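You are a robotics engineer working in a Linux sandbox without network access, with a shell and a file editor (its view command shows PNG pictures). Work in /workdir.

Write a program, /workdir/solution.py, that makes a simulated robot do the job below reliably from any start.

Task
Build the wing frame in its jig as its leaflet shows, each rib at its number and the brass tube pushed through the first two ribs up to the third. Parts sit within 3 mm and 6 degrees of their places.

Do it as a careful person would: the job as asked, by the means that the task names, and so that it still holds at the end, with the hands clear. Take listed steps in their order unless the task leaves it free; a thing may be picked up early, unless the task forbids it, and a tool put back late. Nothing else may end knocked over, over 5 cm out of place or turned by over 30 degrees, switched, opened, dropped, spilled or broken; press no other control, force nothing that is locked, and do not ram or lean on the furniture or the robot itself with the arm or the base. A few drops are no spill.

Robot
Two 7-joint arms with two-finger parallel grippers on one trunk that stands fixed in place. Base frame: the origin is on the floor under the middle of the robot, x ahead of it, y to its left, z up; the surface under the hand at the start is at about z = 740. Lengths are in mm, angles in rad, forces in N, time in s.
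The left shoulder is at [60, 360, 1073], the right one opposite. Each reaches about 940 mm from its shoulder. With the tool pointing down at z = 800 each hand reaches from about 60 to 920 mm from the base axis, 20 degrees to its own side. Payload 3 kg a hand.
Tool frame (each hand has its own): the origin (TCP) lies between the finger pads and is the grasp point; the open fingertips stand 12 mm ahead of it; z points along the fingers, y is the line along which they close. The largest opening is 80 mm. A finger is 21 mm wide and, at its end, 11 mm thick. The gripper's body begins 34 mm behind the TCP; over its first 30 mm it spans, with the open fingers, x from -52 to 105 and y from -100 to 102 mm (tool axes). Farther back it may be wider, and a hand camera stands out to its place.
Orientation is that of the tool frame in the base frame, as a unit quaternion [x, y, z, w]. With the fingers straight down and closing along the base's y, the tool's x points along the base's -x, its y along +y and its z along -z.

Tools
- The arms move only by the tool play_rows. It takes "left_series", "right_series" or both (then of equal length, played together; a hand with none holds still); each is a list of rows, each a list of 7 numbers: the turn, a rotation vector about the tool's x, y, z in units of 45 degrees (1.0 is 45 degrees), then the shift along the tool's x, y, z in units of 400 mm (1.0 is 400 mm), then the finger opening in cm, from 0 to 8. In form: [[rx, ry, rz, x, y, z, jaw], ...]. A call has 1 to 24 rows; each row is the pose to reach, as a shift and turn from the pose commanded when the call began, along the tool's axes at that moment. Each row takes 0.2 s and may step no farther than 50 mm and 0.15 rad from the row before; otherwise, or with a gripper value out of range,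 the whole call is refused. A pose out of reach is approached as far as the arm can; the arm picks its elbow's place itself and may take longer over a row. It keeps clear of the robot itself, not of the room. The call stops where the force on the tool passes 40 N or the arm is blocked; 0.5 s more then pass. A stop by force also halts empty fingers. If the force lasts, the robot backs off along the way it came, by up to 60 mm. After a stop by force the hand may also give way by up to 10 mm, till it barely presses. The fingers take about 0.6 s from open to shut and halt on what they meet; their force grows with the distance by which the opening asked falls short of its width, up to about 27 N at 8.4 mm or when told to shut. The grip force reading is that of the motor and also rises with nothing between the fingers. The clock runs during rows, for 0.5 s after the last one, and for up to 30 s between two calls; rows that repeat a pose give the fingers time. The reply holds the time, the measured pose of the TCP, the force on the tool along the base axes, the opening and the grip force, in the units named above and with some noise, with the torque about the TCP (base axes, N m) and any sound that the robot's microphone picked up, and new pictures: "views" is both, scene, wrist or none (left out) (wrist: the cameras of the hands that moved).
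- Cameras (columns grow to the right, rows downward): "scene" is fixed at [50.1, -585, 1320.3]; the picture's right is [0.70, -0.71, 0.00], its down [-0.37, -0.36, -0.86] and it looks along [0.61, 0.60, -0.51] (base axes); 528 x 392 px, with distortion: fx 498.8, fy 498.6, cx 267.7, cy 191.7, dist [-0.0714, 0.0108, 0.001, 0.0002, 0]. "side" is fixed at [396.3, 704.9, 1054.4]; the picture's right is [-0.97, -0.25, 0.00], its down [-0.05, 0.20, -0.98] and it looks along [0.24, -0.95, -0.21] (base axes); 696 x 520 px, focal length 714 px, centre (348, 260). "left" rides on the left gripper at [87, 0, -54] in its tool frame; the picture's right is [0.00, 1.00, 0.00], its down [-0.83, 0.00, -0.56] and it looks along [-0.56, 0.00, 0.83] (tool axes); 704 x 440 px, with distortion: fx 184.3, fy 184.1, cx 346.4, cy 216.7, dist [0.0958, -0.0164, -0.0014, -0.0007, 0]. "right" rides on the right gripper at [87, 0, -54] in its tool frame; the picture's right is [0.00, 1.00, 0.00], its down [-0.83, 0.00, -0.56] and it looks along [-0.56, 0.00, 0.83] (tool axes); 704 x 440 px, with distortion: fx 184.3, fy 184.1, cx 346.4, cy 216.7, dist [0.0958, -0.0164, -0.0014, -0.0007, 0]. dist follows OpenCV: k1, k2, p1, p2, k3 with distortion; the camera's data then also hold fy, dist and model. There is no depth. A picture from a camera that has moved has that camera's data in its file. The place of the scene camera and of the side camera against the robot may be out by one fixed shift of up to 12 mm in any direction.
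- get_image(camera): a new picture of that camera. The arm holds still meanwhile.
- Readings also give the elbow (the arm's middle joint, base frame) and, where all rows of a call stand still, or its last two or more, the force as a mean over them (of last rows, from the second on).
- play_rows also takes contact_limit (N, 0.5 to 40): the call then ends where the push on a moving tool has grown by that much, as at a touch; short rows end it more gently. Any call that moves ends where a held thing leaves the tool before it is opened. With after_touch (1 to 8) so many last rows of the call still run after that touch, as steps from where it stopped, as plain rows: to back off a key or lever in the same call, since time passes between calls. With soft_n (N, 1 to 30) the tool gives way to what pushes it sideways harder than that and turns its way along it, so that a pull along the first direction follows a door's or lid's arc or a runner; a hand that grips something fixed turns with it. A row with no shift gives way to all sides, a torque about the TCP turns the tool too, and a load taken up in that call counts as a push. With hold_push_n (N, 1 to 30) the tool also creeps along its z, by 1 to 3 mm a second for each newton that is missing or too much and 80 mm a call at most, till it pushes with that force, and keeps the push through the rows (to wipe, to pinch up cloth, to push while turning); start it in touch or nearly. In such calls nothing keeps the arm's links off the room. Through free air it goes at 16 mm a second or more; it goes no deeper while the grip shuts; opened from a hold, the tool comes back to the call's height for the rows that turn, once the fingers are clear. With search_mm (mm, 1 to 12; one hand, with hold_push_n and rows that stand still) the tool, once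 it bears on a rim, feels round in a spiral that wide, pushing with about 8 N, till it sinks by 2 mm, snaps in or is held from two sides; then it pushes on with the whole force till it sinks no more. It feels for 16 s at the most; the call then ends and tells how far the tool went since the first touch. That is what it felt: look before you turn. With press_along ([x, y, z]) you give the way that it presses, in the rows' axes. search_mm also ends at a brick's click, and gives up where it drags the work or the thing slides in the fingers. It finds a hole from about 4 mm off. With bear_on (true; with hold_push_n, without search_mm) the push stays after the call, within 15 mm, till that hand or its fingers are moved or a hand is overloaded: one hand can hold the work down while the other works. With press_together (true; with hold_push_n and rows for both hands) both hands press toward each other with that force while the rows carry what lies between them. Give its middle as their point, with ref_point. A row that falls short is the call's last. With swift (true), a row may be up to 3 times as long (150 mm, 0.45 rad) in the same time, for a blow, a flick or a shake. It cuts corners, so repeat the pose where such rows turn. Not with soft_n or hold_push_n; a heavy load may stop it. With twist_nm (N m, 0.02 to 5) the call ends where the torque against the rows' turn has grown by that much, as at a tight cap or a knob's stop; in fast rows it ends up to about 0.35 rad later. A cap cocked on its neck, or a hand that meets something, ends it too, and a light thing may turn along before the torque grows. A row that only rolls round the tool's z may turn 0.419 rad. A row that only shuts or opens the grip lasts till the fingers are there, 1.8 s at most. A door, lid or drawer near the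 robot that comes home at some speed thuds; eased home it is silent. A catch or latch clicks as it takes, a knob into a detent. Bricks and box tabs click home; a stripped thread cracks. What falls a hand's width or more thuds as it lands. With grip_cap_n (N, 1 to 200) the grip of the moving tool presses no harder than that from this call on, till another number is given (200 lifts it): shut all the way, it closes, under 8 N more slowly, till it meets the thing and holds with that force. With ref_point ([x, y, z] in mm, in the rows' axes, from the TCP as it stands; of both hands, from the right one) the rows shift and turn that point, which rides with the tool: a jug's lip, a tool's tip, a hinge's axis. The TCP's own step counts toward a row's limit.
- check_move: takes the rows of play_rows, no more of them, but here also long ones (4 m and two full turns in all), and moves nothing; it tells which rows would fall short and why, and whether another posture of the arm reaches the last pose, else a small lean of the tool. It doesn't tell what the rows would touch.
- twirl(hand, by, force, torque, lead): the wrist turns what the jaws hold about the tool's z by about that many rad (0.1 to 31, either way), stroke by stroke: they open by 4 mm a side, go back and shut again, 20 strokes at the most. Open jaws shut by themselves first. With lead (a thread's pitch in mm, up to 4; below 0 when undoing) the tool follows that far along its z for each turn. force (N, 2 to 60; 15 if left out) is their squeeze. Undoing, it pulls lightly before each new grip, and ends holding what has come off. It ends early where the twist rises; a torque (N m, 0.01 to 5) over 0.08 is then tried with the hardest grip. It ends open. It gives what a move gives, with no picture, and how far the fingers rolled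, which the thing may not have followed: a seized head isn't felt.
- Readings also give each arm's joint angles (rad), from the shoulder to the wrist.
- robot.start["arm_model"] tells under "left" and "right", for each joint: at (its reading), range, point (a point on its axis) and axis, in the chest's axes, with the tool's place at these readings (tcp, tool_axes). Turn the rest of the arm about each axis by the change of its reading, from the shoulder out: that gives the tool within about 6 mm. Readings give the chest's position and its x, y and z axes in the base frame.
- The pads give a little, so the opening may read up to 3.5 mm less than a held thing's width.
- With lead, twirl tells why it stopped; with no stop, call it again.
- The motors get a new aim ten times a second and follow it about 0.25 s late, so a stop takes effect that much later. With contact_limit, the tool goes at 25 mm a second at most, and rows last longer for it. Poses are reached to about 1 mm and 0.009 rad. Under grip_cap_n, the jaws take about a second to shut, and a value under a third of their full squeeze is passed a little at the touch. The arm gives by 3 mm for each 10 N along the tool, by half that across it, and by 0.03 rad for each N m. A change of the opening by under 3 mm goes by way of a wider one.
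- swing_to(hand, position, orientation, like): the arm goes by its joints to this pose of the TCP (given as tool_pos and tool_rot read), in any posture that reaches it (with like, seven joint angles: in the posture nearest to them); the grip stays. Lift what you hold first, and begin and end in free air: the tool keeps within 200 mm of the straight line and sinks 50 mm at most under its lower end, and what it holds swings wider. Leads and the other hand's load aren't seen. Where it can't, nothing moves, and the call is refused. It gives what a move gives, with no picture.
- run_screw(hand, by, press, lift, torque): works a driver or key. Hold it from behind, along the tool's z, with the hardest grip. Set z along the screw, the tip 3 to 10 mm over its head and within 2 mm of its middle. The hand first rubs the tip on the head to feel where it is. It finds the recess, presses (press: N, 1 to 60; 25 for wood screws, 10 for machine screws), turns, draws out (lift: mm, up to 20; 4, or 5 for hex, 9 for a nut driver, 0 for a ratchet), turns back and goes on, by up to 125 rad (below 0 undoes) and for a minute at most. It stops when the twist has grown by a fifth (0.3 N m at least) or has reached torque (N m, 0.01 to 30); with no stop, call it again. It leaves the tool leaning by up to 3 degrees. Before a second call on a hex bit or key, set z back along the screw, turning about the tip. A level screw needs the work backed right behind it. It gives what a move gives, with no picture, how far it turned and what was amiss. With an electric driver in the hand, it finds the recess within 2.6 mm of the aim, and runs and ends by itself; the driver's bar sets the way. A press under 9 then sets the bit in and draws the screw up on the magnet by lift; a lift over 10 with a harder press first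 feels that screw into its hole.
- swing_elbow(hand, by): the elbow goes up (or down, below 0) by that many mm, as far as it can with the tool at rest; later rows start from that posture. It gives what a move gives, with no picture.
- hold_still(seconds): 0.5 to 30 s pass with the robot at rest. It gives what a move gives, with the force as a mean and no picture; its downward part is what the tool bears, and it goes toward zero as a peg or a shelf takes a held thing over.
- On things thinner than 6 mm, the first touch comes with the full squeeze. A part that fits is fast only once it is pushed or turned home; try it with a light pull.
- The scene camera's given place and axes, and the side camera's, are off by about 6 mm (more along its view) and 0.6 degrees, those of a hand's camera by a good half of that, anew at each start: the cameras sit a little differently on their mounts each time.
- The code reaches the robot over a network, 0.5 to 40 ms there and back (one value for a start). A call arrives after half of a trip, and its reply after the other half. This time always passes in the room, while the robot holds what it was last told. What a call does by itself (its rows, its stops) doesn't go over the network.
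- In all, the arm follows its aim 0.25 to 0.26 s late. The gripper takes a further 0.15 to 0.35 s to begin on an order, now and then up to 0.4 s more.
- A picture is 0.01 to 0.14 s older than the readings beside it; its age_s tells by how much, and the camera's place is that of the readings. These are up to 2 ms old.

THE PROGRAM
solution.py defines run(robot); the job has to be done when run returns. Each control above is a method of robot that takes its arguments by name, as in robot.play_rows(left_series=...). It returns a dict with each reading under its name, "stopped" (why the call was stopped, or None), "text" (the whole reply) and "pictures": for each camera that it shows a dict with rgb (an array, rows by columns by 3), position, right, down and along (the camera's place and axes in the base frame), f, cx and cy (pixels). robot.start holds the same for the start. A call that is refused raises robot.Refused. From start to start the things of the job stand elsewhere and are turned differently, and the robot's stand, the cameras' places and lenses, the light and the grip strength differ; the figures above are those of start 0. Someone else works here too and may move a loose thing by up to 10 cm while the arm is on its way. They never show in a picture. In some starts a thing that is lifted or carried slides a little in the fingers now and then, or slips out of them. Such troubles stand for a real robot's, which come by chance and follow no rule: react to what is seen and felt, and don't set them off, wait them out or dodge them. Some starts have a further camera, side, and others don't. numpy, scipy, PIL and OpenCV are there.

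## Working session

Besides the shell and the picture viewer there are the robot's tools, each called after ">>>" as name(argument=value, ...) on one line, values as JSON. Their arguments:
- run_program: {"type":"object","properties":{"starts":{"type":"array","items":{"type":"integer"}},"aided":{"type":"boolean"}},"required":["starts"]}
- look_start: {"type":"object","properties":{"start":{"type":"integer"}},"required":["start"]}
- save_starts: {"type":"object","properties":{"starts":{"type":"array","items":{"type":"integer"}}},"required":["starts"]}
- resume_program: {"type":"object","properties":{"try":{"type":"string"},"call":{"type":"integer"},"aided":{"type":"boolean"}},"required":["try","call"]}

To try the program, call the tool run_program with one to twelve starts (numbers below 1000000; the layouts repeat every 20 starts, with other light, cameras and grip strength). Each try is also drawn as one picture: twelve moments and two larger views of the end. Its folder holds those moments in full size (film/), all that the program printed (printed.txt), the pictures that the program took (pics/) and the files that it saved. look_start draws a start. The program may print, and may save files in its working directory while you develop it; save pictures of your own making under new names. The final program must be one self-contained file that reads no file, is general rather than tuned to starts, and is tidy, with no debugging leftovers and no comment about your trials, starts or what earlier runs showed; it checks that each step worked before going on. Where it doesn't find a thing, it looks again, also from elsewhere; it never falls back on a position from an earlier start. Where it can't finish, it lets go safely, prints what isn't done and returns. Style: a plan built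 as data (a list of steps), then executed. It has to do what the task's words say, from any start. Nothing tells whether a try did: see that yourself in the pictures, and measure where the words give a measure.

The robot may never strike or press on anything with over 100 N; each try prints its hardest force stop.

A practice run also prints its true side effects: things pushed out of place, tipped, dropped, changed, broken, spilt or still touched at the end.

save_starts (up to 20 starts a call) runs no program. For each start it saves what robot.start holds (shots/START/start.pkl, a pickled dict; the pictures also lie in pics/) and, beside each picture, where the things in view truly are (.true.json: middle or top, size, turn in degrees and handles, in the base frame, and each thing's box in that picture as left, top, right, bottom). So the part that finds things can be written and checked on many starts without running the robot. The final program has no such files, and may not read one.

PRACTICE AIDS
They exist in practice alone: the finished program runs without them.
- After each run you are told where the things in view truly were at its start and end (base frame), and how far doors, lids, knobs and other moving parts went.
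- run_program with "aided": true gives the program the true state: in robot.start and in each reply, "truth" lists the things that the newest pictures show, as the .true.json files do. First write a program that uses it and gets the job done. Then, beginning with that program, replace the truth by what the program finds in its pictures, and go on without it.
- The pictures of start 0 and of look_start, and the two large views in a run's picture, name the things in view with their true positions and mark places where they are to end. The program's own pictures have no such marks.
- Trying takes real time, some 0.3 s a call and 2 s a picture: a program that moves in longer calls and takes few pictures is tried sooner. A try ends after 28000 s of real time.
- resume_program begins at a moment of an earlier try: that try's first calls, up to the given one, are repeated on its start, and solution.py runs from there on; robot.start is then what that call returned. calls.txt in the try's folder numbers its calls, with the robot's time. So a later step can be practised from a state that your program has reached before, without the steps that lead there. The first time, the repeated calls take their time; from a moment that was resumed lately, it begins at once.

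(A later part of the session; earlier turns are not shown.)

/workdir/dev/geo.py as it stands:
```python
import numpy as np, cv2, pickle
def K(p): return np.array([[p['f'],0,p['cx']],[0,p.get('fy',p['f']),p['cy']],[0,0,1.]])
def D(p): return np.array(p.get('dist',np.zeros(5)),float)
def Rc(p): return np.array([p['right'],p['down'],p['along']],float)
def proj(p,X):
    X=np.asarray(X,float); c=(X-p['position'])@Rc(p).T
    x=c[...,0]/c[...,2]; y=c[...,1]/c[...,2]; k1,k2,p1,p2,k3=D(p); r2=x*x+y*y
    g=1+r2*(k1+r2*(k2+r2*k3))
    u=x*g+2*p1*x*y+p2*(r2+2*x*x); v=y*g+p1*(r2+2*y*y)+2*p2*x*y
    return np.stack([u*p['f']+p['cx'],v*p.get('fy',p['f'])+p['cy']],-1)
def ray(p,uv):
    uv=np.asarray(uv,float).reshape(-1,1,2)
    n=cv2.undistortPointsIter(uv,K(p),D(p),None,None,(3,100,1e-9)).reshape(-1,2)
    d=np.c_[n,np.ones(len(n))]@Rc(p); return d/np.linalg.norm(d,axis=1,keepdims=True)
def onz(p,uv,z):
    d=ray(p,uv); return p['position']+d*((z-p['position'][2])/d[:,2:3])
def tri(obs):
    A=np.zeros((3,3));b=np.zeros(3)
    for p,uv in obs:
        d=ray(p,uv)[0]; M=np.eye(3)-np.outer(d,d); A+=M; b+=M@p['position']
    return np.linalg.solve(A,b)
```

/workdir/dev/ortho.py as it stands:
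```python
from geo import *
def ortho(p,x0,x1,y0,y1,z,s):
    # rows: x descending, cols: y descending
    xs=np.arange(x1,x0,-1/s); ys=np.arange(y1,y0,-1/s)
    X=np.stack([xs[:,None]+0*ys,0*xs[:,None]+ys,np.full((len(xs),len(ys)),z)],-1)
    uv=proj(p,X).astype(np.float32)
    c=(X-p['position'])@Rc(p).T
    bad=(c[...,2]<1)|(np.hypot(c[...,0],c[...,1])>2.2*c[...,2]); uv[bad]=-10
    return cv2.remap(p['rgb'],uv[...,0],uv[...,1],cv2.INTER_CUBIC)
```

View /workdir/pics/layouts.png

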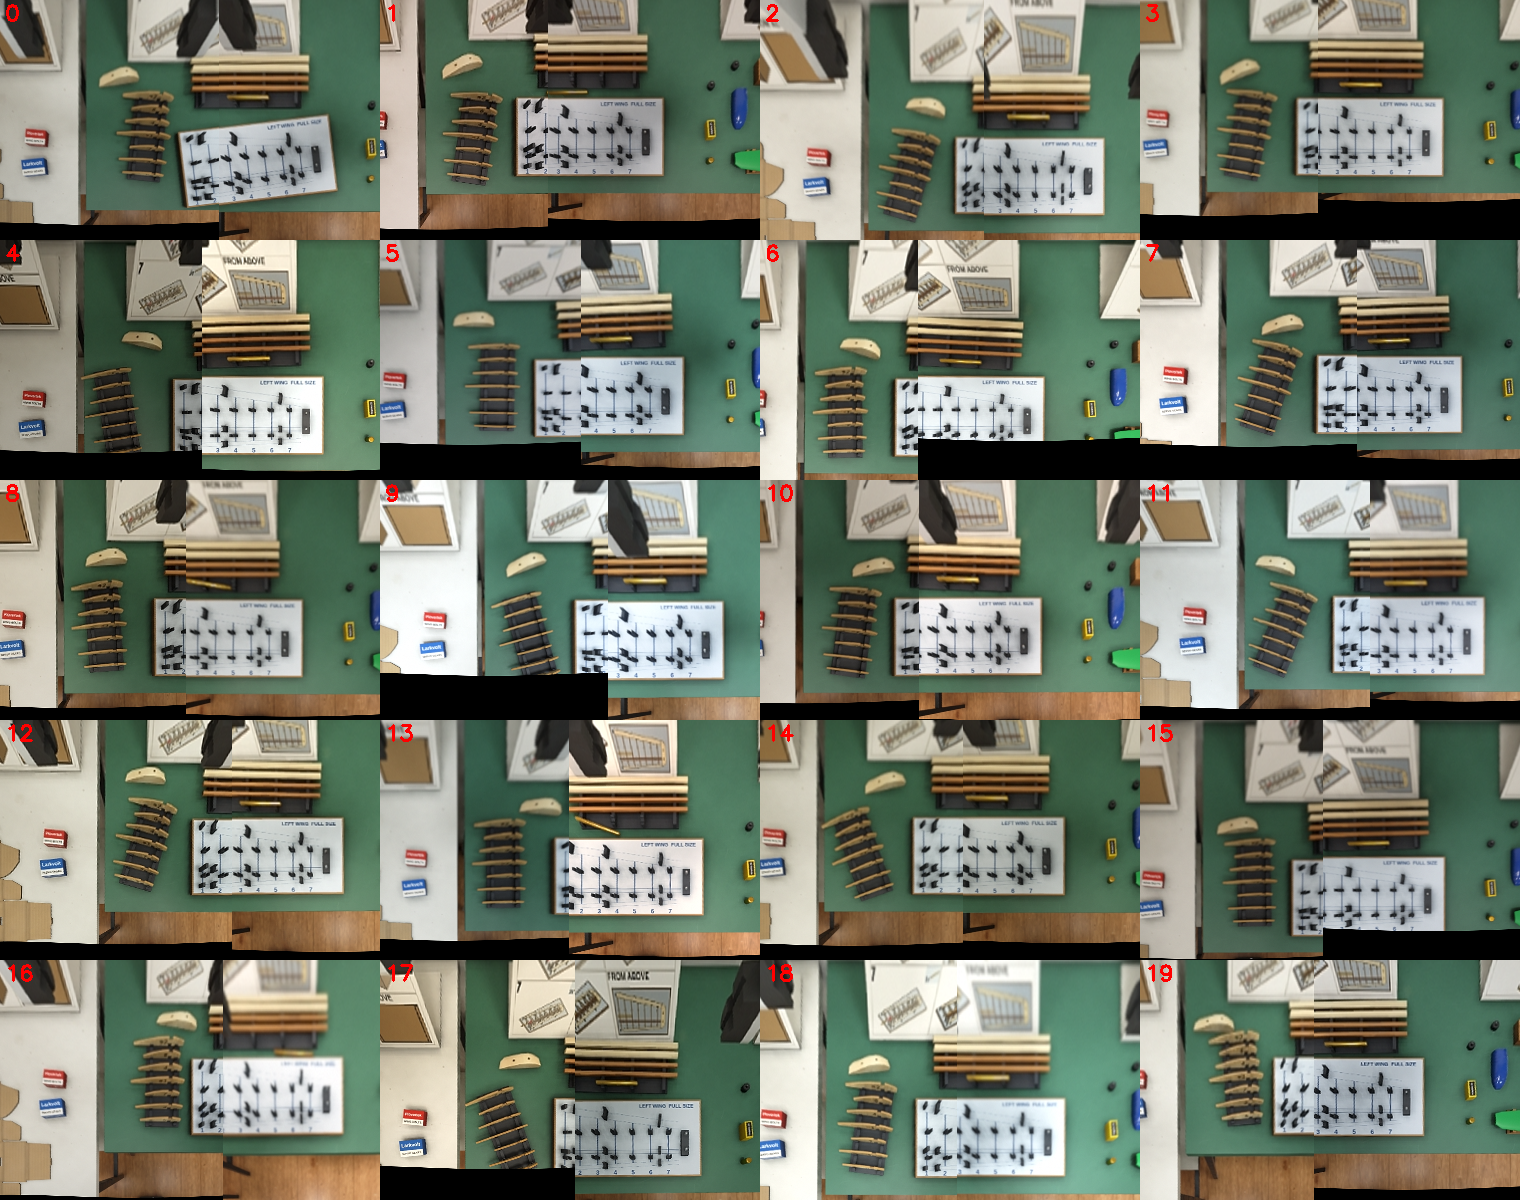

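```bash
cd /workdir; python3 -c "
import sys; sys.path.insert(0,'dev')
from geo import *
import glob
from scipy.spatial.transform import Rotation as Rot
np.set_printoptions(precision=4,suppress=True)
for f in sorted(glob.glob('runs/002_start0/*.pkl')):
    d=pickle.load(open(f,'rb')); p=d['pic']
    print(f, d['R'].T@(p['position']-d['p']), Rot.from_matrix(d['R'].T@Rc(p).T).as_rotvec())
for s in range(20):
    st=pickle.load(open(f'shots/{s}/start.pkl','rb'))
    for h in ('left','right'):
        p=st['pictures'][h]; R=Rot.from_quat(st[h+'_tool_rot']).as_matrix()
        print(s,h,R.T@(p['position']-st[h+'_tool_pos']), Rot.from_matrix(R.T@Rc(p).T).as_rotvec(),p['f'],p['cx'],p['cy'],p['dist'])
"
```

```text
runs/002_start0/jig10.pkl [ 86.8996   0.2738 -53.2   ] [-0.4648 -0.4674  1.5206]
runs/002_start0/jig6.pkl [ 87.1151  -0.1358 -53.2529] [-0.4665 -0.4668  1.519 ]
runs/002_start0/jig7.pkl [ 86.9879   0.3349 -53.2485] [-0.4643 -0.4668  1.5212]
runs/002_start0/jig8.pkl [ 87.1284  -0.0667 -53.2048] [-0.4654 -0.4674  1.5192]
runs/002_start0/jig9.pkl [ 86.8      0.0736 -53.3   ] [-0.4648 -0.4676  1.5201]
runs/002_start0/leaf0.pkl [ 87.0849   0.3335 -53.4349] [-0.4641 -0.4678  1.5196]
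runs/002_start0/leaf1.pkl [ 87.2457   0.2668 -53.5108] [-0.4655 -0.4668  1.5199]
runs/002_start0/leaf2.pkl [ 87.0402  -0.1317 -53.1899] [-0.4661 -0.4664  1.5199]
runs/002_start0/leaf3.pkl [ 87.2656  -0.2268 -53.5206] [-0.4644 -0.4656  1.5192]
runs/002_start0/leaf4.pkl [ 87.0917   0.2738 -53.659 ] [-0.4654 -0.466   1.519 ]
runs/002_start0/leaf5.pkl [ 86.7989   0.1332 -53.5215] [-0.4649 -0.4668  1.5175]
0 left [ 86.3  -0.3 -53.8] [-0.4653 -0.4673  1.5197] 184.3 346.4 216.7 [ 0.0958 -0.0164 -0.0014 -0.0007  0.    ]
0 right [ 87.1   0.  -53.1] [-0.4656 -0.4672  1.5194] 184.3 346.4 216.7 [ 0.0958 -0.0164 -0.0014 -0.0007  0.    ]
1 left [ 86.9   0.1 -53.7] [-0.4686 -0.4699  1.5186] 184.3 346.4 216.7 [ 0.0958 -0.0164 -0.0014 -0.0007  0.    ]
1 right [ 86.3      0.0726 -53.5   ] [-0.4685 -0.4702  1.5207] 184.3 346.4 216.7 [ 0.0958 -0.0164 -0.0014 -0.0007  0.    ]
2 left [ 86.3   0.3 -53.6] [-0.4673 -0.4682  1.5197] 184.3 346.4 216.7 [ 0.0958 -0.0164 -0.0014 -0.0007  0.    ]
2 right [ 87.   -0.7 -53.3] [-0.4672 -0.4683  1.52  ] 184.3 346.4 216.7 [ 0.0958 -0.0164 -0.0014 -0.0007  0.    ]
3 left [ 86.6  -0.4 -53.8] [-0.4684 -0.4685  1.5184] 184.3 346.4 216.7 [ 0.0958 -0.0164 -0.0014 -0.0007  0.    ]
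3 right [ 86.9   0.  -53.5] [-0.4682 -0.4686  1.5184] 184.3 346.4 216.7 [ 0.0958 -0.0164 -0.0014 -0.0007  0.    ]
4 left [ 87.    0.1 -53.6] [-0.4683 -0.4679  1.5189] 184.3 346.4 216.7 [ 0.0958 -0.0164 -0.0014 -0.0007  0.    ]
4 right [ 86.3  -0.1 -53.3] [-0.4681 -0.4681  1.5194] 184.3 346.4 216.7 [ 0.0958 -0.0164 -0.0014 -0.0007  0.    ]
5 left [ 86.8   0.3 -53.8] [-0.4682 -0.4679  1.519 ] 184.3 346.4 216.7 [ 0.0958 -0.0164 -0.0014 -0.0007  0.    ]
5 right [ 85.9  -0.1 -53.3] [-0.4686 -0.4683  1.5187] 184.3 346.4 216.7 [ 0.0958 -0.0164 -0.0014 -0.0007  0.    ]
6 left [ 87.2  -0.1 -53.7] [-0.4685 -0.4685  1.5204] 184.3 346.4 216.7 [ 0.0958 -0.0164 -0.0014 -0.0007  0.    ]
6 right [ 86.    0.1 -53.2] [-0.4682 -0.4683  1.5208] 184.3 346.4 216.7 [ 0.0958 -0.0164 -0.0014 -0.0007  0.    ]
7 left [ 86.4   0.3 -53.9] [-0.4677 -0.4672  1.5192] 184.3 346.4 216.7 [ 0.0958 -0.0164 -0.0014 -0.0007  0.    ]
7 right [ 86.6  -0.7 -53.3] [-0.4679 -0.4675  1.519 ] 184.3 346.4 216.7 [ 0.0958 -0.0164 -0.0014 -0.0007  0.    ]
8 left [ 86.5   0.4 -53.8] [-0.4668 -0.4662  1.5186] 184.3 346.4 216.7 [ 0.0958 -0.0164 -0.0014 -0.0007  0.    ]
8 right [ 86.7  -0.5 -53. ] [-0.4667 -0.4667  1.5183] 184.3 346.4 216.7 [ 0.0958 -0.0164 -0.0014 -0.0007  0.    ]
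9 left [ 86.5  -0.6 -53.6] [-0.4661 -0.4684  1.5184] 184.3 346.4 216.7 [ 0.0958 -0.0164 -0.0014 -0.0007  0.    ]
9 right [ 88.3   0.2 -52.3] [-0.4659 -0.4687  1.5187] 184.3 346.4 216.7 [ 0.0958 -0.0164 -0.0014 -0.0007  0.    ]
10 left [ 86.8  -0.1 -53.6] [-0.4673 -0.4679  1.5204] 184.3 346.4 216.7 [ 0.0958 -0.0164 -0.0014 -0.0007  0.    ]
10 right [ 86.1   0.1 -53.2] [-0.4672 -0.4678  1.5203] 184.3 346.4 216.7 [ 0.0958 -0.0164 -0.0014 -0.0007  0.    ]
11 left [ 87.    0.1 -53.6] [-0.4669 -0.4677  1.5188] 184.3 346.4 216.7 [ 0.0958 -0.0164 -0.0014 -0.0007  0.    ]
11 right [ 86.2      0.0724 -53.2   ] [-0.4669 -0.4682  1.5206] 184.3 346.4 216.7 [ 0.0958 -0.0164 -0.0014 -0.0007  0.    ]
12 left [ 86.4  -0.5 -53.8] [-0.4683 -0.4668  1.5192] 184.3 346.4 216.7 [ 0.0958 -0.0164 -0.0014 -0.0007  0.    ]
12 right [ 87.2   0.1 -53.1] [-0.4684 -0.4666  1.5196] 184.3 346.4 216.7 [ 0.0958 -0.0164 -0.0014 -0.0007  0.    ]
13 left [ 86.8   0.3 -53.6] [-0.4687 -0.4682  1.5189] 184.3 346.4 216.7 [ 0.0958 -0.0164 -0.0014 -0.0007  0.    ]
13 right [ 86.2   0.  -53.4] [-0.469  -0.4683  1.5189] 184.3 346.4 216.7 [ 0.0958 -0.0164 -0.0014 -0.0007  0.    ]
14 left [ 86.8  -0.4 -53.7] [-0.4676 -0.4667  1.5184] 184.3 346.4 216.7 [ 0.0958 -0.0164 -0.0014 -0.0007  0.    ]
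14 right [ 86.8   0.3 -53.1] [-0.4676 -0.4666  1.5184] 184.3 346.4 216.7 [ 0.0958 -0.0164 -0.0014 -0.0007  0.    ]
15 left [ 86.1  -0.1 -53.7] [-0.468  -0.467   1.5203] 184.3 346.4 216.7 [ 0.0958 -0.0164 -0.0014 -0.0007  0.    ]
15 right [ 87.1  -0.1 -53.3] [-0.4677 -0.4669  1.5202] 184.3 346.4 216.7 [ 0.0958 -0.0164 -0.0014 -0.0007  0.    ]
16 left [ 86.8   0.1 -53.7] [-0.4679 -0.4673  1.5191] 184.3 346.4 216.7 [ 0.0958 -0.0164 -0.0014 -0.0007  0.    ]
16 right [ 86.7  -0.5 -53.1] [-0.4679 -0.4673  1.5193] 184.3 346.4 216.7 [ 0.0958 -0.0164 -0.0014 -0.0007  0.    ]
17 left [ 86.7  -0.2 -53.6] [-0.467 -0.469  1.52 ] 184.3 346.4 216.7 [ 0.0958 -0.0164 -0.0014 -0.0007  0.    ]
17 right [ 86.6   0.2 -53.6] [-0.4669 -0.4688  1.5203] 184.3 346.4 216.7 [ 0.0958 -0.0164 -0.0014 -0.0007  0.    ]
18 left [ 86.5  -0.4 -53.7] [-0.4682 -0.4676  1.5212] 184.3 346.4 216.7 [ 0.0958 -0.0164 -0.0014 -0.0007  0.    ]
18 right [ 86.7   0.4 -53.1] [-0.4682 -0.468   1.521 ] 184.3 346.4 216.7 [ 0.0958 -0.0164 -0.0014 -0.0007  0.    ]
19 left [ 86.5   0.1 -53.8] [-0.4657 -0.4687  1.5178] 184.3 346.4 216.7 [ 0.0958 -0.0164 -0.0014 -0.0007  0.    ]
19 right [ 86.3002  -0.0274 -53.4   ] [-0.4661 -0.4697  1.5193] 184.3 346.4 216.7 [ 0.0958 -0.0164 -0.0014 -0.0007  0.    ]
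```

```bash
cd /workdir; cat > dev/base.py <<'EOF'
import numpy as np, pickle, json
from scipy.spatial.transform import Rotation as Rot
np.set_printoptions(precision=2,suppress=True)
DOWN = np.array([[-1.,0,0],[0,1,0],[0,0,-1]])
def Rz(a): return Rot.from_euler('z',a,degrees=True).as_matrix()
def Ry(a): return Rot.from_euler('y',a,degrees=True).as_matrix()
def Rx(a): return Rot.from_euler('x',a,degrees=True).as_matrix()
def O(yaw,lean=0,roll=0): return Rz(yaw)@Ry(-lean)@Rx(roll)@DOWN
CAMP=np.array([87.,0,-54])
class Arm:
    def __init__(s, robot, name):
        s.r=robot; s.n=name; s.jaw=min(80,robot.start[name+'_finger_gap']); s.upd(robot.start); s.cp,s.cR=s.p,s.R
    def upd(s,rep):
        s.rep=rep
        s.p=np.array(rep[s.n+'_tool_pos'],float); s.R=Rot.from_quat(rep[s.n+'_tool_rot']).as_matrix()
        s.F=np.array(rep[s.n+'_ft_force']); s.gap=rep[s.n+'_finger_gap']
    def rows(s,wps,step=45.,ang=0.14):
        rows=[]; pa,Ra=s.cp,s.cR
        for p,R,j in wps:
            p=np.array(p,float)
            rv=Rot.from_matrix(Ra.T@R).as_rotvec()
            n=max(1,int(np.ceil(max(np.linalg.norm(p-pa)/step,np.linalg.norm(rv)/ang))))
            for i in range(1,n+1):
                rows.append((pa+(p-pa)*i/n, Ra@Rot.from_rotvec(rv*i/n).as_matrix(), j))
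            pa,Ra=p,R
        return rows
    def play(s,rows,**kw):
        while rows:
            ch,rows=rows[:20],rows[20:]
            ser=[list(Rot.from_matrix(s.cR.T@R).as_rotvec()/(np.pi/4))+list(s.cR.T@(p-s.cp)/400)+[j/10] for p,R,j in ch]
            ser=[[float(x) for x in r] for r in ser]
            rep=s.r.play_rows(**{s.n+'_series':ser},**kw); s.upd(rep); s.jaw=ch[-1][2]; s.cp,s.cR=ch[-1][:2]
            if rep['stopped']:
                print('STOP',rep['stopped']); s.cp,s.cR=s.p,s.R; break
        return s.rep
    def go(s,p,R=None,j=None,step=45.,hold=0,**kw):
        R=s.cR if R is None else R; j=s.jaw if j is None else j
        rows=s.rows([(p,R,j)],step)
        return s.play(rows+rows[-1:]*hold,**kw)
    def err(s): return s.p-s.cp, np.degrees(Rot.from_matrix(s.R@s.cR.T).as_rotvec())
    def cam(s,c,R,**kw):
        return s.go(np.array(c)-R@CAMP,R,**kw)
    def shot(s,name=None):
        rep=s.r.get_image(camera=s.n); pic=rep['pictures'][s.n]
        if name: pickle.dump(dict(pic=pic,p=s.p,R=s.R,cp=s.cp,cR=s.cR,hand=s.n,q=s.rep[s.n+'_joint angles'],truth=rep.get('truth'),keys=list(rep)),open(name+'.pkl','wb'))
        return pic
EOF
cat dev/base.py > solution.py; cat >> solution.py <<'EOF'
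def run(robot):
    L=Arm(robot,'left'); R=Arm(robot,'right')
    L.go([500,400,1000])
    J=np.array([575,-191,0.]); A=Rz(7)
    k=[0]
    def view(H,c,o,name):
        H.cam(c,o,hold=2); print(name,k[0],H.cp,*H.err()); H.shot(f'{name}{k[0]:02d}'); k[0]+=1
    R.go([600,-200,950])
    for y in (140,0,-140): view(R,J+A@[0,y,915],O(7,-30),'j')
    for x in (-60,10):
        for y in ((-150,-75,0,75,160) if x<0 else (160,75,0,-75,-150)): view(R,J+A@[x,y,865],O(7,0),'j')
    for y in (-160,-80,0,80,160): view(R,J+A@[-110,y,825],O(7,25),'j')
    R.go([600,-100,900],O(7))
    R.go([600,-100,900],O(-83))
    for x,y in ((-50,200),(40,200),(40,100),(-50,100),(-30,-60)): view(R,J+A@[x,y,830],O(-83,20),'j')
    R.go([600,-300,900],O(7))
    R.go([600,-300,900],O(97))
    for x,y in ((-10,-200),(0,-100),(0,40)): view(R,J+A@[x,y,830],O(97,20),'j')
    R.go([600,-100,920],O(90))
    for x,y,z in ((740,-380,850),(740,-200,860)): view(R,[x,y,z],O(90,10),'r')
    R.go([600,-200,920],O(0))
    for y in (-320,-170,-30): view(R,[690,y,830],O(0,20),'r')
    R.go([550,-400,1000],O(0))
    H=np.array([637,80,0.]); B=Rz(-6)
    L.go([600,100,950])
    view(L,H+[0,0,915],O(-6,-30),'h')
    for y in (0,30): view(L,H+B@[-150,y,800],O(-6,32),'h')
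    for x in (-80,-45,-15,15,45): view(L,H+B@[x,10,825],O(-6,20),'h')
    view(L,[735,156,815],O(8,25),'h')
    L.go([700,156,900],O(0))
    view(L,[760,156,860],O(8,0),'h')
    L.go([700,156,900],O(0))
    L.go([700,156,900],O(-82))
    view(L,[785,230,830],O(-82,20),'h')
    view(L,[660,200,830],O(-96,20),'h')
    L.go([600,200,950],O(0))
EOF
```

```text
(no output)
```

>>> run_program(starts=[0], aided=true)

```text
start 0: the program ran to its end; ended at 99 s after 100 calls; force stops 0; side effects: none; picture: runs/003_start0/film.png
truly, at the start (base frame, mm): wing jig middle [575.0, -191.0, 763.0], turned -83.0 degrees; first rib middle [638.0, 94.0, 762.0], turned -6.0 degrees; second rib middle [733.0, 83.0, 762.0], turned -6.0 degrees; third rib middle [574.0, 97.0, 762.0], turned -6.0 degrees; fourth rib middle [669.0, 85.0, 762.0], turned -6.0 degrees; fifth rib middle [542.0, 96.0, 762.0], turned -6.0 degrees; sixth rib middle [701.0, 78.0, 762.0], turned -6.0 degrees; seventh rib middle [605.0, 86.0, 762.0], turned -6.0 degrees; spruce spar middle [750.0, -170.0, 761.0], turned -90.0 degrees; spruce spar middle [773.0, -170.0, 761.0], turned -90.0 degrees; balsa leading edge middle [796.0, -170.0, 763.0], turned -90.0 degrees; balsa trailing edge middle [823.0, -170.0, 761.0], turned -90.0 degrees; brass joiner tube middle [727.0, -170.0, 762.0], turned -90.0 degrees; balsa tip block middle [796.0, 156.0, 750.0], turned 8.0 degrees; rib holder middle [637.0, 80.0, 749.0], turned -6.0 degrees; brass nose weight middle [530.0, -470.0, 752.0], turned -90.0 degrees
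truly, at the end (base frame, mm): wing jig middle [575.0, -191.0, 763.0], turned -83.0 degrees; first rib middle [638.0, 94.0, 762.0], turned -6.0 degrees; second rib middle [733.0, 83.0, 762.0], turned -6.0 degrees; third rib middle [574.0, 97.0, 762.0], turned -6.0 degrees; fourth rib middle [669.0, 85.0, 762.0], turned -6.0 degrees; fifth rib middle [542.0, 96.0, 762.0], turned -6.0 degrees; sixth rib middle [701.0, 78.0, 762.0], turned -6.0 degrees; seventh rib middle [605.0, 86.0, 762.0], turned -6.0 degrees; spruce spar middle [750.0, -170.0, 761.0], turned -90.0 degrees; spruce spar middle [773.0, -170.0, 761.0], turned -90.0 degrees; balsa leading edge middle [796.0, -170.0, 763.0], turned -90.0 degrees; balsa trailing edge middle [823.0, -170.0, 761.0], turned -90.0 degrees; brass joiner tube middle [727.0, -170.0, 762.0], turned -90.0 degrees; balsa tip block middle [796.0, 156.0, 750.0], turned 8.0 degrees; rib holder middle [637.0, 80.0, 749.0], turned -6.0 degrees; brass nose weight middle [530.0, -470.0, 752.0], turned -90.0 degrees
truly, parts that move: brown mailer right inner wall turns from 90 (shut) to 0 (open) degrees: -0 at the start, -0 to -0 on the way, -0 at the end
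[-0.86 -0.93  0.  ] [-0.12  0.11 -0.  ]
j 7 [582.3 -28.9 811. ] [-1.3  0.4  1.8] [-0.12  0.11 -0.  ]
j 8 [651.78 -20.37 811.  ] [-1.38  0.47  1.4 ] [-0.01  0.11 -0.  ]
j 9 [ 662.14 -104.74  811.  ] [-0.24  0.84  0.5 ] [ 0.  0. -0.]
j 10 [ 671.28 -179.18  811.  ] [-1.78 -1.12 -0.4 ] [-0.01  0.11 -0.  ]
j 11 [ 680.42 -253.62  811.  ] [-0.82 -1.58 -0.8 ] [-0.01  0.11 -0.  ]
j 12 [ 689.56 -328.06  811.  ] [-0.36  0.36  0.2 ] [-0.01  0.11 -0.  ]
j 13 [ 586.23 -350.82  812.83] [-0.53  1.02  0.17] [-0.02  0.13 -0.07]
j 14 [ 576.48 -271.42  812.83] [-0.08  0.92  0.07] [-0.02  0.13 -0.07]
j 15 [ 566.73 -192.02  812.83] [-1.03 -0.48  1.17] [-0.02  0.13 -0.07]
j 16 [ 556.98 -112.61  812.83] [0.12 1.31 0.77] [-0.02  0.13 -0.07]
j 17 [547.23 -33.21 812.83] [ 1.97 -0.29 -0.73] [-0.02  0.13 -0.07]
j 18 [513.21 -98.06 809.01] [ 0.89  0.66 -1.51] [-0.07  0.03 -0.25]
j 19 [602.54 -87.09 809.01] [-0.34  0.29  0.89] [-0.08  0.09  0.06]
j 20 [ 614.73 -186.35  809.01] [ 0.37 -0.25 -0.31] [-0.08  0.09  0.06]
j 21 [ 525.4  -197.31  809.01] [-0.9  -0.69 -0.61] [-0.08  0.09  0.06]
j 22 [ 564.75 -353.68  809.01] [-1.65 -2.62 -0.81] [-0.08  0.09  0.06]
j 23 [ 577.23 -291.25  809.01] [ 1.87 -0.55 -0.31] [ 0.08 -0.09  0.06]
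j 24 [ 574.97 -190.78  809.01] [-1.47 -0.82 -0.61] [-0.08 -0.1   0.07]
j 25 [557.91 -51.82 809.01] [-1.81 -0.08 -2.61] [-0.08 -0.1   0.07]
r 26 [ 740.   -284.94  811.93] [-0.4  -1.36 -0.13] [-0.26 -0.01  0.08]
r 27 [ 740.   -104.94  821.93] [-0.3   0.44  1.47] [-0.18 -0.09  0.07]
r 28 [ 790.22 -320.    809.01] [-1.52 -0.3  -0.31] [0.09 0.08 0.13]
r 29 [ 790.22 -170.    809.01] [ 0.28 -0.9  -0.51] [0.09 0.08 0.13]
r 30 [790.22 -30.   809.01] [-1.02  0.3   1.89] [0.09 0.08 0.13]
h 31 [685.08  74.95 824.73] [ 0.52  1.05 -0.13] [ 0.06 -0.07  0.05]
h 32 [589.66  84.98 800.31] [-0.16  0.02  0.59] [0.04 0.14 0.05]
h 33 [592.79 114.81 800.31] [ 0.11 -1.51  0.69] [0.04 0.14 0.05]
h 34 [658.16  87.83 804.01] [-0.16  0.87  1.99] [-0.01  0.17  0.18]
h 35 [692.97  84.17 804.01] [-0.57 -0.27  4.49] [-0.01  0.17  0.18]
h 36 [722.8   81.04 804.01] [0.8  0.46 3.09] [-0.01  0.17  0.18]
h 37 [752.64  77.9  804.01] [1.06 0.6  1.89] [-0.01  0.17  0.18]
h 38 [782.47  74.77 804.01] [-0.47  0.83  2.59] [-0.01  0.17  0.18]
h 39 [835.68 170.15 802.83] [-0.78 -0.45  1.07] [ 0.01  0.11 -0.12]
h 40 [846.15 168.11 806.  ] [-5.05 -0.41  2.1 ] [ 0.22  0.13 -0.43]
h 41 [798.95 130.75 809.01] [-4.55 -0.85  1.19] [ 0.08 -0.09 -0.16]
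h 42 [649.52 100.33 809.01] [-2.02 -1.93  2.39] [ 0.03  0.11 -0.36]
```

```bash
cd /workdir; cat > dev/sheet.py <<'EOF'
import sys,pickle,glob,cv2,numpy as np
from PIL import Image
def load(f): return pickle.load(open(f,'rb'))
def sheet(files,out,cols=2,scale=1.0):
    ims=[]
    for f in files:
        im=np.ascontiguousarray(load(f)['pic']['rgb'][::-1,::-1])
        im=cv2.resize(im,None,fx=scale,fy=scale,interpolation=cv2.INTER_CUBIC)
        cv2.putText(im,f.split('/')[-1],(5,20),0,0.7,(255,0,0),2); ims.append(im)
    while len(ims)%cols: ims.append(0*ims[0])
    Image.fromarray(np.vstack([np.hstack(ims[i:i+cols]) for i in range(0,len(ims),cols)])).save(out)
if __name__=='__main__':
    d=sys.argv[1]; sheet([f'{d}/{n}.pkl' for n in sys.argv[4:]],'pics/sheet.png',int(sys.argv[2]),float(sys.argv[3]))
EOF
python3 dev/sheet.py runs/003_start0 2 1 j01 j13 j17 j18 j19 j23
```

```text
(no output)
```

View /workdir/pics/sheet.png

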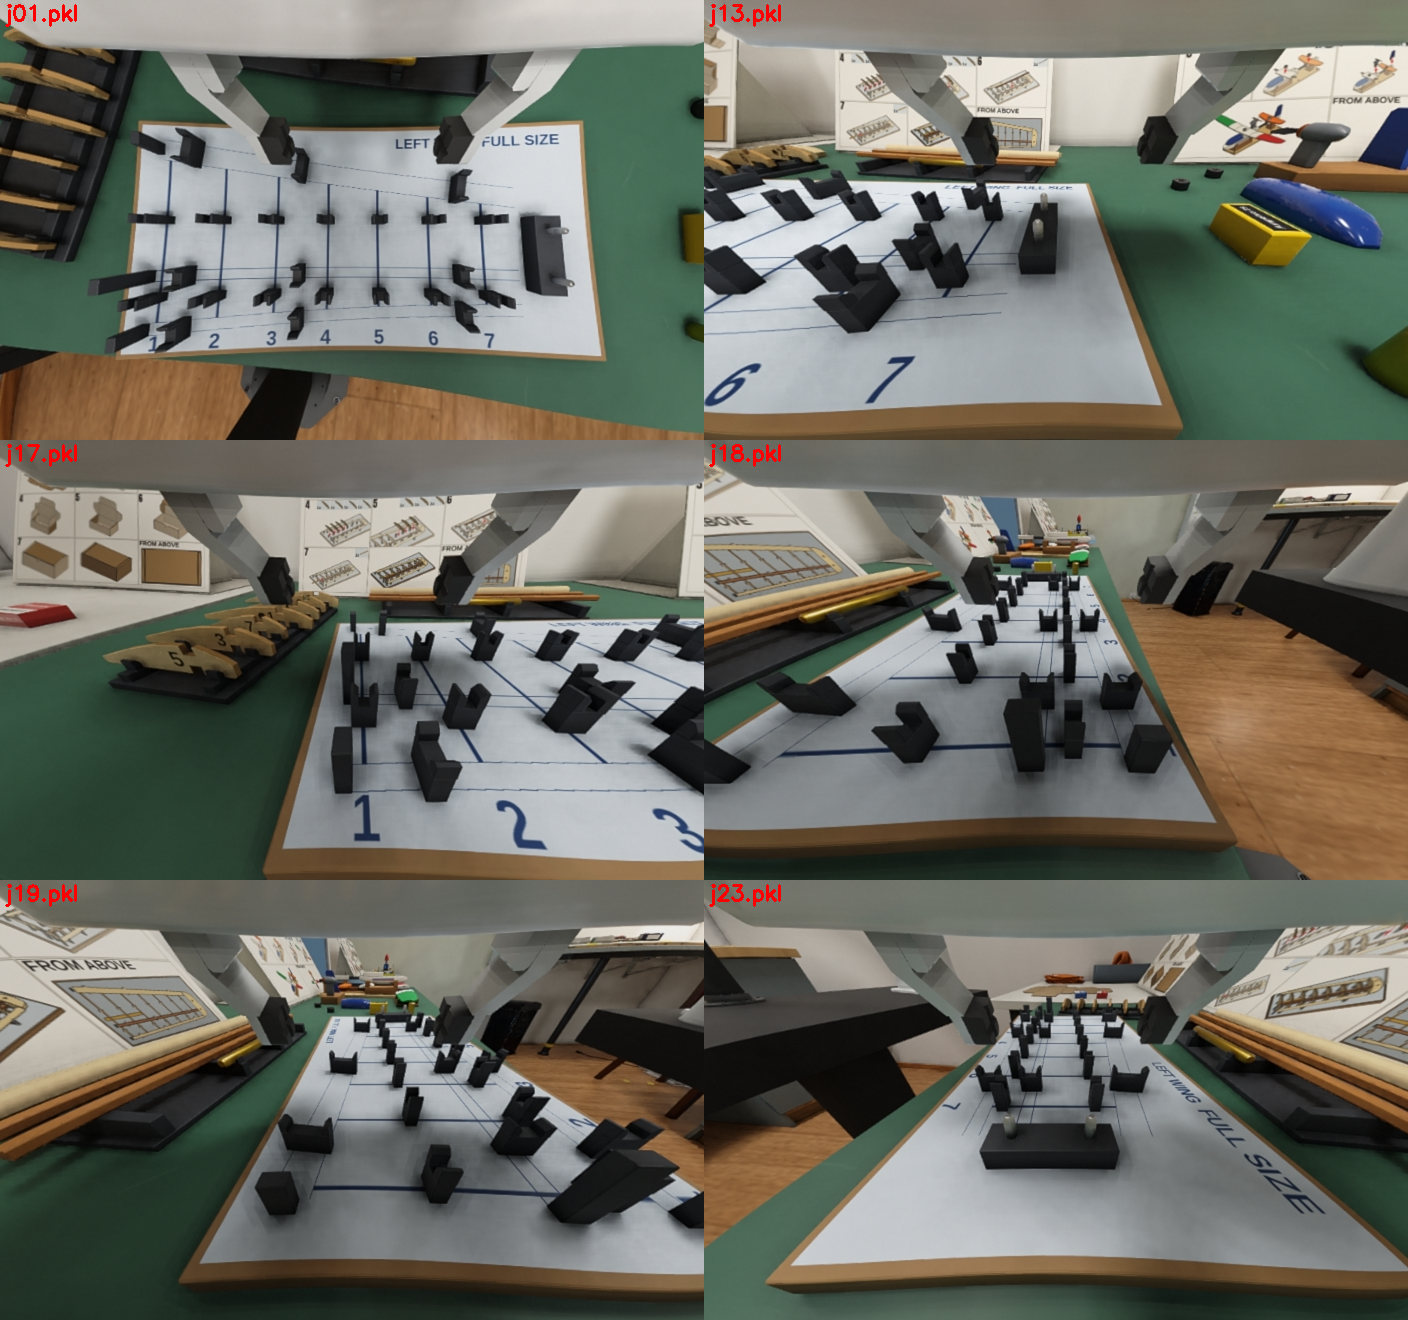

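```bash
cd /workdir; cat > dev/t1.py <<'EOF'
import sys; sys.path.insert(0,'dev')
from ortho import *
from base import *
from PIL import Image
def toframe(p,A,J):
    q=dict(p); q['position']=A.T@(p['position']-J)
    for k in ('right','down','along'): q[k]=A.T@p[k]
    return q
def grid(im,x0,x1,y0,y1,s,st=20):
    im=im.copy()
    for x in range(int(np.ceil(x0/st)*st),x1+1,st):
        r=int((x1-x)*s); cv2.line(im,(0,r),(12,r),(255,0,0),1); cv2.putText(im,str(x),(14,r+4),0,0.4,(255,0,0),1)
    for y in range(int(np.ceil(y0/st)*st),y1+1,st):
        c=int((y1-y)*s); cv2.line(im,(c,0),(c,12),(255,0,0),1); cv2.putText(im,str(y),(c-12,24),0,0.4,(255,0,0),1)
    return im
if __name__=='__main__':
    ims=[]
    for n in ('j00','j01','j02'):
        p=toframe(pickle.load(open(f'runs/003_start0/{n}.pkl','rb'))['pic'],Rz(7),np.array([575,-191,0]))
        ims.append(ortho(p,-110,110,-200,200,750,3.5))
    Image.fromarray(grid(np.median(ims,0).astype(np.uint8),-110,110,-200,200,3.5)).save('pics/o.png')
EOF
python3 dev/t1.py
```

```text
(no output)
```

View /workdir/pics/o.png

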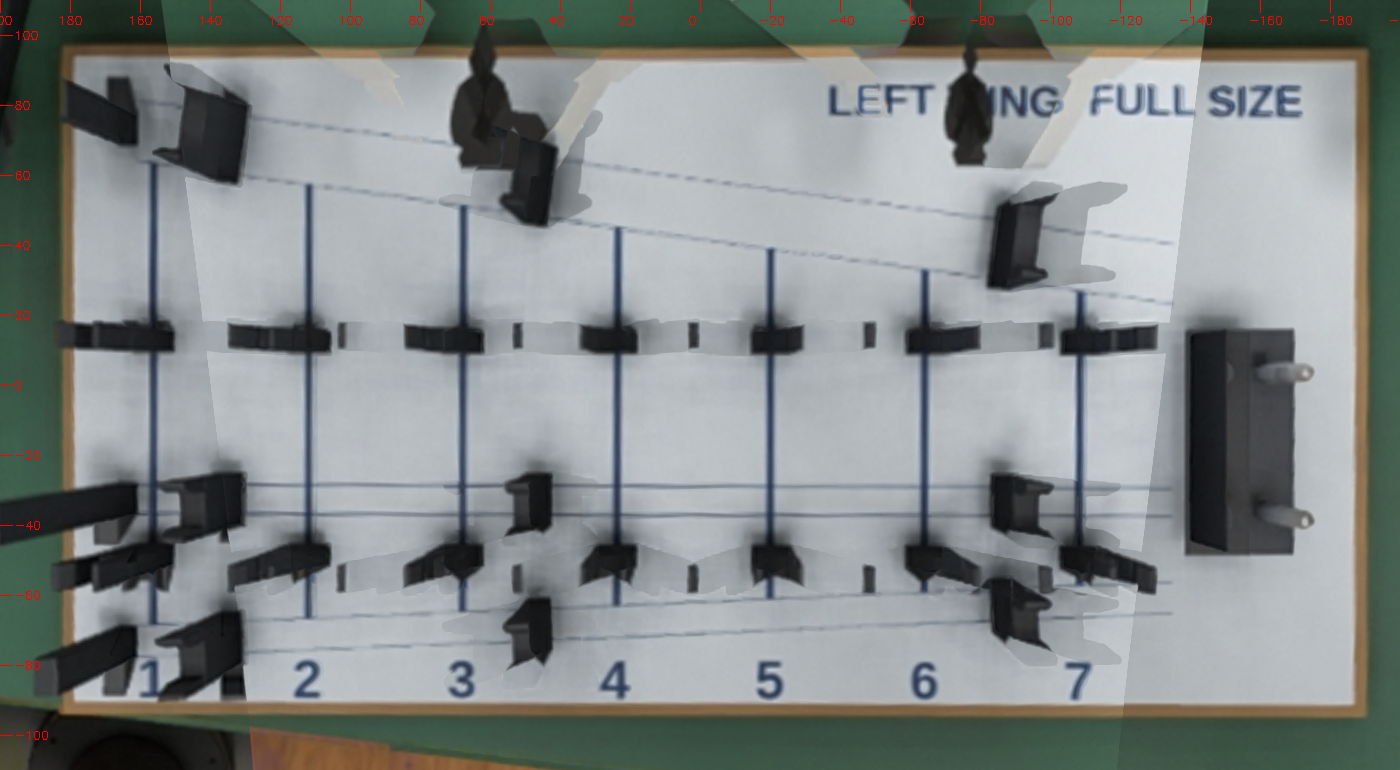

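```bash
cd /workdir; cat > dev/ba.py <<'EOF'
import sys; sys.path.insert(0,'dev')
from t1 import *
import glob
from scipy.ndimage import map_coordinates, gaussian_filter1d
from scipy.optimize import least_squares
np.set_printoptions(precision=3,suppress=True,linewidth=160)
def fix(p,d):
    q=dict(p); C=Rc(p).T
    q['position']=p['position']+C@d[:3]; C2=C@Rot.from_rotvec(d[3:6]/100).as_matrix()
    q['right'],q['down'],q['along']=C2.T
    return q
MP=np.array([87.,0,-53.4]); MR=Rot.from_rotvec([-0.4651,-0.4669,1.5196]).as_matrix()
def fromtool(d):
    q=dict(d['pic']); C=Rc(q).T; R=C@MR.T
    q['position']=d['p']+R@MP; return q
# lines: (a, b, kind) offsets are free parameters
RY=160-44*np.arange(7)
lines=[]
for i,y in enumerate(RY): lines.append(([-60+1.5*i,y],[62-6.2*i,y],0))
lines+=[([-29.5,130],[-29.5,-130],0),([-37.5,130],[-37.5,-130],0)]
lines+=[([92.5,175],[92.5,-175],1),([-92.5,-175],[-92.5,175],1),([-85,183],[85,183],1),([85,-183],[-85,-183],1)]
S=[];T=[];KIND=[];ID=[]
for i,(a,b,k) in enumerate(lines):
    a=np.array(a+[0.]);b=np.array(b+[0.]);n=int(np.linalg.norm(b-a)/2)
    for t in np.linspace(0,1,n): S.append(a+(b-a)*t);T.append((b-a)/np.linalg.norm(b-a));KIND.append(k);ID.append(i)
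S,T,KIND,ID=map(np.array,(S,T,KIND,ID)); N=np.cross([0,0,1.],T)
def world(x,idx):
    return (S[idx]+N[idx]*x[10:][ID[idx]][:,None])@Rz(x[9]).T+x[6:9]
def measure(p,x,rng):
    q=fix(p,x); idx=np.arange(len(S)); X=world(x,idx); A=Rz(x[9])
    c=(X-q['position'])@Rc(q).T
    uv=proj(q,X); t=proj(q,X+T@A.T*0.1)-uv; t/=np.linalg.norm(t,axis=1,keepdims=True); n=np.c_[-t[:,1],t[:,0]]
    sc=np.sum((proj(q,X+N@A.T*0.1)-uv)*n,1)*10; n*=np.sign(sc)[:,None]; sc=abs(sc)
    ok=(c[:,2]>20)&(np.hypot(c[:,0],c[:,1])<2*c[:,2])&(uv[:,0]>10)&(uv[:,0]<694)&(uv[:,1]>10)&(uv[:,1]<375)&(sc>0.5)&(sc<4)
    idx,uv,n,sc=idx[ok],uv[ok],n[ok],sc[ok]
    s=np.arange(-rng-8,rng+8.01,0.25); P=uv[:,None]+n[:,None]*s[:,None]
    g=p['rgb'].astype(float); 
    pr=map_coordinates(g[...,0],[P[...,1],P[...,0]],order=1); pb=map_coordinates(g[...,2],[P[...,1],P[...,0]],order=1)
    pg=map_coordinates(g[...,1],[P[...,1],P[...,0]],order=1)
    lum=0.3*pr+0.6*pg+0.1*pb
    r0=gaussian_filter1d(lum,7,axis=1,order=2)*49; r1=-gaussian_filter1d(lum,4,axis=1,order=1)*4
    r=np.where(KIND[idx][:,None]==0,r0,r1); r[:,abs(s)>rng]=-1e3
    k=r.argmax(1); a=np.arange(len(k)); y0,y1,y2=r[a,k-1],r[a,k],r[a,k+1]
    off=s[k]+0.25*0.5*(y0-y2)/(y0-2*y1+y2-1e-9)
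    l,rr=lum[a,k-20],lum[a,k+20]
    good=(y0>-100)&(y2>-100)&np.where(KIND[idx]==0,(y1>2)&(abs(l-rr)<0.1*(l+rr)/2)&(l>90),(y1>8)&(pr[a,k+10]>pb[a,k+10]+10)&(l>100))
    return idx[good],(uv+n*off[:,None])[good],n[good]
def solve(pics,x,free,rngs=(12,6,3,2)):
    for rng in rngs:
        M=[measure(p,x,rng) for p in pics]
        def res(v,split=False):
            y=x.copy(); y[free]=v
            r=[np.sum((proj(fix(p,y),world(y,i))-uv)*n,1) for p,(i,uv,n) in zip(pics,M)]
            return r if split else np.concatenate(r)
        s=least_squares(res,x[free],loss='cauchy',f_scale=rng/6); x=x.copy(); x[free]=s.x
        print(rng,len(s.fun),np.median(abs(s.fun))*1.48,x)
    return x,M
if __name__=='__main__':
    Ds=[pickle.load(open(f,'rb')) for f in sorted(glob.glob('runs/003_start0/j*.pkl'))]
    for src in ('tool','cam'):
        pics=[d['pic'] if src=='cam' else fromtool(d) for d in Ds]
        x=np.r_[0,0,0,0,0,0,575,-191,750,7,np.zeros(len(lines))]
        x[0]=3.5
        x,M=solve(pics,x,np.arange(10),(12,6))
        x,M=solve(pics,x,np.r_[0:10,11:17,18:23],(4,3,2))
        # per view pose
        out=[]
        for p,(i,uv,n) in zip(pics,M):
            q=fix(p,x); X=world(x,i)
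            s=least_squares(lambda v:np.r_[np.sum((proj(fix(q,v),X)-uv)*n,1),v*0.2],np.zeros(6),loss='cauchy',f_scale=0.3)
            print(len(i),Rc(q).T@s.x[:3],s.x[3:],np.median(abs(s.fun))*1.48); out.append(toframe(fix(q,s.x),Rz(x[9]),np.r_[x[6:8],0]))
    pickle.dump((x,out),open('dev/jigviews.pkl','wb'))
EOF
time python3 dev/ba.py
```

```text
12 8132 0.4015384333465246 [   3.626   -1.488   -3.301    0.244    0.21     0.117  574.174 -191.082  753.593    6.813    0.       0.       0.       0.       0.       0.       0.
    0.       0.       0.       0.       0.       0.   ]
6 8692 0.34497307159636603 [   3.677   -1.266   -3.727    0.291    0.197    0.129  574.095 -191.065  754.       6.801    0.       0.       0.       0.       0.       0.       0.
    0.       0.       0.       0.       0.       0.   ]
4 8731 0.24452993211638724 [   3.696   -1.237   -3.911    0.228    0.196    0.114  574.04  -190.916  754.219    6.805    0.      -0.175   -0.22    -0.223    0.047    0.034   -0.202
    0.      -0.258    0.054   -0.724   -0.112    0.327]
3 8719 0.23966756435791625 [   3.679   -1.23    -3.905    0.226    0.198    0.115  574.057 -190.929  754.226    6.804    0.      -0.174   -0.218   -0.224    0.049    0.042   -0.197
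    0.      -0.259    0.043   -0.733   -0.113    0.325]
2 8683 0.23381897117526773 [   3.654   -1.23    -3.886    0.219    0.201    0.114  574.086 -190.957  754.225    6.804    0.      -0.167   -0.215   -0.22     0.057    0.064   -0.185
    0.      -0.259    0.025   -0.739   -0.107    0.318]
696 [ 0.124  0.106 -0.014] [ 0.019 -0.021 -0.04 ] 0.0984207450949147
811 [-0.341  0.241 -0.074] [-0.07  -0.041  0.013] 0.0741142201522165
701 [-0.147  0.077  0.144] [-0.091 -0.097 -0.022] 0.10795135554428727
319 [ 0.109  0.102 -0.045] [-0.116  0.01  -0.018] 0.10855256055573573
423 [-0.067 -0.177  0.082] [-0.076 -0.037  0.02 ] 0.09609888098186474
464 [-0.216  0.032 -0.158] [-0.118 -0.036 -0.004] 0.1044388567560239
410 [-0.144 -0.036 -0.091] [-0.124 -0.016  0.034] 0.10254599340750241
348 [-0.015 -0.037 -0.206] [ 0.01  -0.023  0.015] 0.09035422380397402
269 [-0.249 -0.091  0.169] [-0.103  0.016  0.042] 0.09397157644288363
330 [-0.45   0.049  0.025] [-0.279 -0.038  0.053] 0.06871270131267157
350 [-0.59   0.02  -0.111] [-0.212 -0.034  0.028] 0.07835507029864353
309 [-0.185 -0.155  0.029] [-0.156 -0.001 -0.034] 0.0575780093070721
236 [-0.095  0.119 -0.258] [-0.156 -0.013  0.017] 0.06810876734830565
178 [-0.168 -0.162 -0.213] [-0.148  0.085 -0.011] 0.10629924154450549
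203 [-0.05  -0.235 -0.114] [-0.096  0.074 -0.005] 0.0968036720751152
160 [-0.102  0.02  -0.275] [-0.421 -0.089  0.006] 0.09436015974914433
189 [-0.177  0.171 -0.174] [-0.369 -0.095  0.129] 0.12203609715039362
199 [-0.401 -0.063 -0.212] [-0.34  -0.001 -0.   ] 0.0840414237614345
285 [ 0.247 -0.259  0.475] [ 0.335 -0.065 -0.062] 0.13725705203895103
275 [-0.079 -0.139  0.016] [0.141 0.081 0.149] 0.11634633664570733
303 [-0.144 -0.084  0.097] [ 0.081 -0.004  0.086] 0.11504710744628223
283 [0.679 0.061 0.559] [ 0.341  0.037 -0.117] 0.14390799276688038
114 [ 0.008 -0.005  0.411] [ 0.114 -0.02  -0.053] 0.06986337623501686
268 [-0.249 -0.032  0.231] [ 0.048 -0.022 -0.178] 0.12676168513542083
321 [ 0.004  0.029 -0.128] [-0.1    0.05  -0.182] 0.10797735881637399
239 [-0.07  -0.32  -0.162] [-0.177 -0.027 -0.121] 0.06182626260523014
12 8169 0.43622830821112274 [   3.569   -1.942   -3.541    0.17     0.21     0.122  573.65  -191.146  753.448    6.795    0.       0.       0.       0.       0.       0.       0.
    0.       0.       0.       0.       0.       0.   ]
6 8676 0.3926021962553092 [   3.613   -1.738   -3.91     0.211    0.204    0.135  573.592 -191.121  753.803    6.799    0.       0.       0.       0.       0.       0.       0.
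    0.       0.       0.       0.       0.       0.   ]
4 8725 0.263206252560316 [   3.677   -1.707   -4.146    0.148    0.201    0.115  573.469 -190.905  754.027    6.796    0.      -0.229   -0.283   -0.304    0.004   -0.006   -0.235
    0.      -0.265    0.185   -0.703   -0.093    0.344]
3 8722 0.25954808482161384 [   3.671   -1.709   -4.142    0.145    0.207    0.112  573.48  -190.905  754.023    6.801    0.      -0.223   -0.27    -0.299    0.009   -0.      -0.231
    0.      -0.269    0.182   -0.695   -0.086    0.338]
2 8689 0.25158760773793487 [   3.666   -1.724   -4.139    0.134    0.21     0.105  573.489 -190.905  754.014    6.806    0.      -0.217   -0.262   -0.3      0.005    0.      -0.219
    0.      -0.275    0.187   -0.699   -0.081    0.336]
694 [ 0.177 -0.091 -0.06 ] [ 0.035  0.016 -0.035] 0.11786376015745965
812 [-0.095  0.153 -0.191] [-0.001 -0.02   0.03 ] 0.10535259152228374
701 [-0.103  0.171  0.408] [-0.053 -0.131 -0.011] 0.1335562739136736
324 [0.404 0.19  0.04 ] [-0.113 -0.007 -0.02 ] 0.10753201642311076
430 [ 0.052 -0.295 -0.339] [-0.01  -0.031  0.033] 0.10326149393774436
465 [ 0.014 -0.018 -0.018] [-0.045 -0.024  0.016] 0.10790381877650698
409 [-0.368 -0.105  0.056] [-0.098 -0.005  0.063] 0.0944180926359333
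348 [-0.088 -0.036  0.196] [0.022 0.003 0.032] 0.08363689669502747
269 [-0.051  0.002  0.014] [-0.039  0.04   0.053] 0.09061370123260001
326 [-0.488  0.259 -0.249] [-0.19  -0.009  0.061] 0.07481433317455316
349 [-0.025  0.065 -0.201] [-0.149 -0.016  0.034] 0.0639748360096564
309 [-0.127 -0.057 -0.121] [-0.091  0.004 -0.028] 0.06066612016035793
232 [-0.233 -0.113 -0.026] [-0.061 -0.021  0.025] 0.07095744621660338
180 [ 0.062 -0.181 -0.134] [-0.076  0.083 -0.008] 0.1080076966915505
199 [-0.017 -0.134  0.221] [0.005 0.079 0.008] 0.10241467858355006
161 [-0.089 -0.059 -0.377] [-0.342 -0.082  0.021] 0.09904342641254602
188 [-0.185 -0.038  0.003] [-0.271 -0.07   0.141] 0.11073130613863774
196 [-0.333 -0.125 -0.146] [-0.238  0.01   0.029] 0.08073869582895882
283 [-0.13  -0.361  0.257] [ 0.43  -0.06  -0.038] 0.12444458337387226
275 [-0.164 -0.114  0.273] [0.236 0.088 0.169] 0.10799634300796067
306 [-0.023 -0.217  0.045] [0.181 0.007 0.117] 0.10187150780248719
292 [0.296 0.216 0.342] [ 0.391  0.074 -0.08 ] 0.13414147213552222
113 [-0.019 -0.233  0.135] [ 0.188 -0.009 -0.027] 0.05948672000490332
265 [-0.066 -0.013  0.188] [ 0.131 -0.055 -0.194] 0.13427683522271985
322 [-0.068  0.009  0.097] [ 0.003  0.024 -0.203] 0.09783067554178874
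241 [-0.205 -0.104  0.05 ] [-0.059 -0.054 -0.137] 0.06745320584999594
real	0m21.495s
user	0m27.077s
sys	0m0.412s
```

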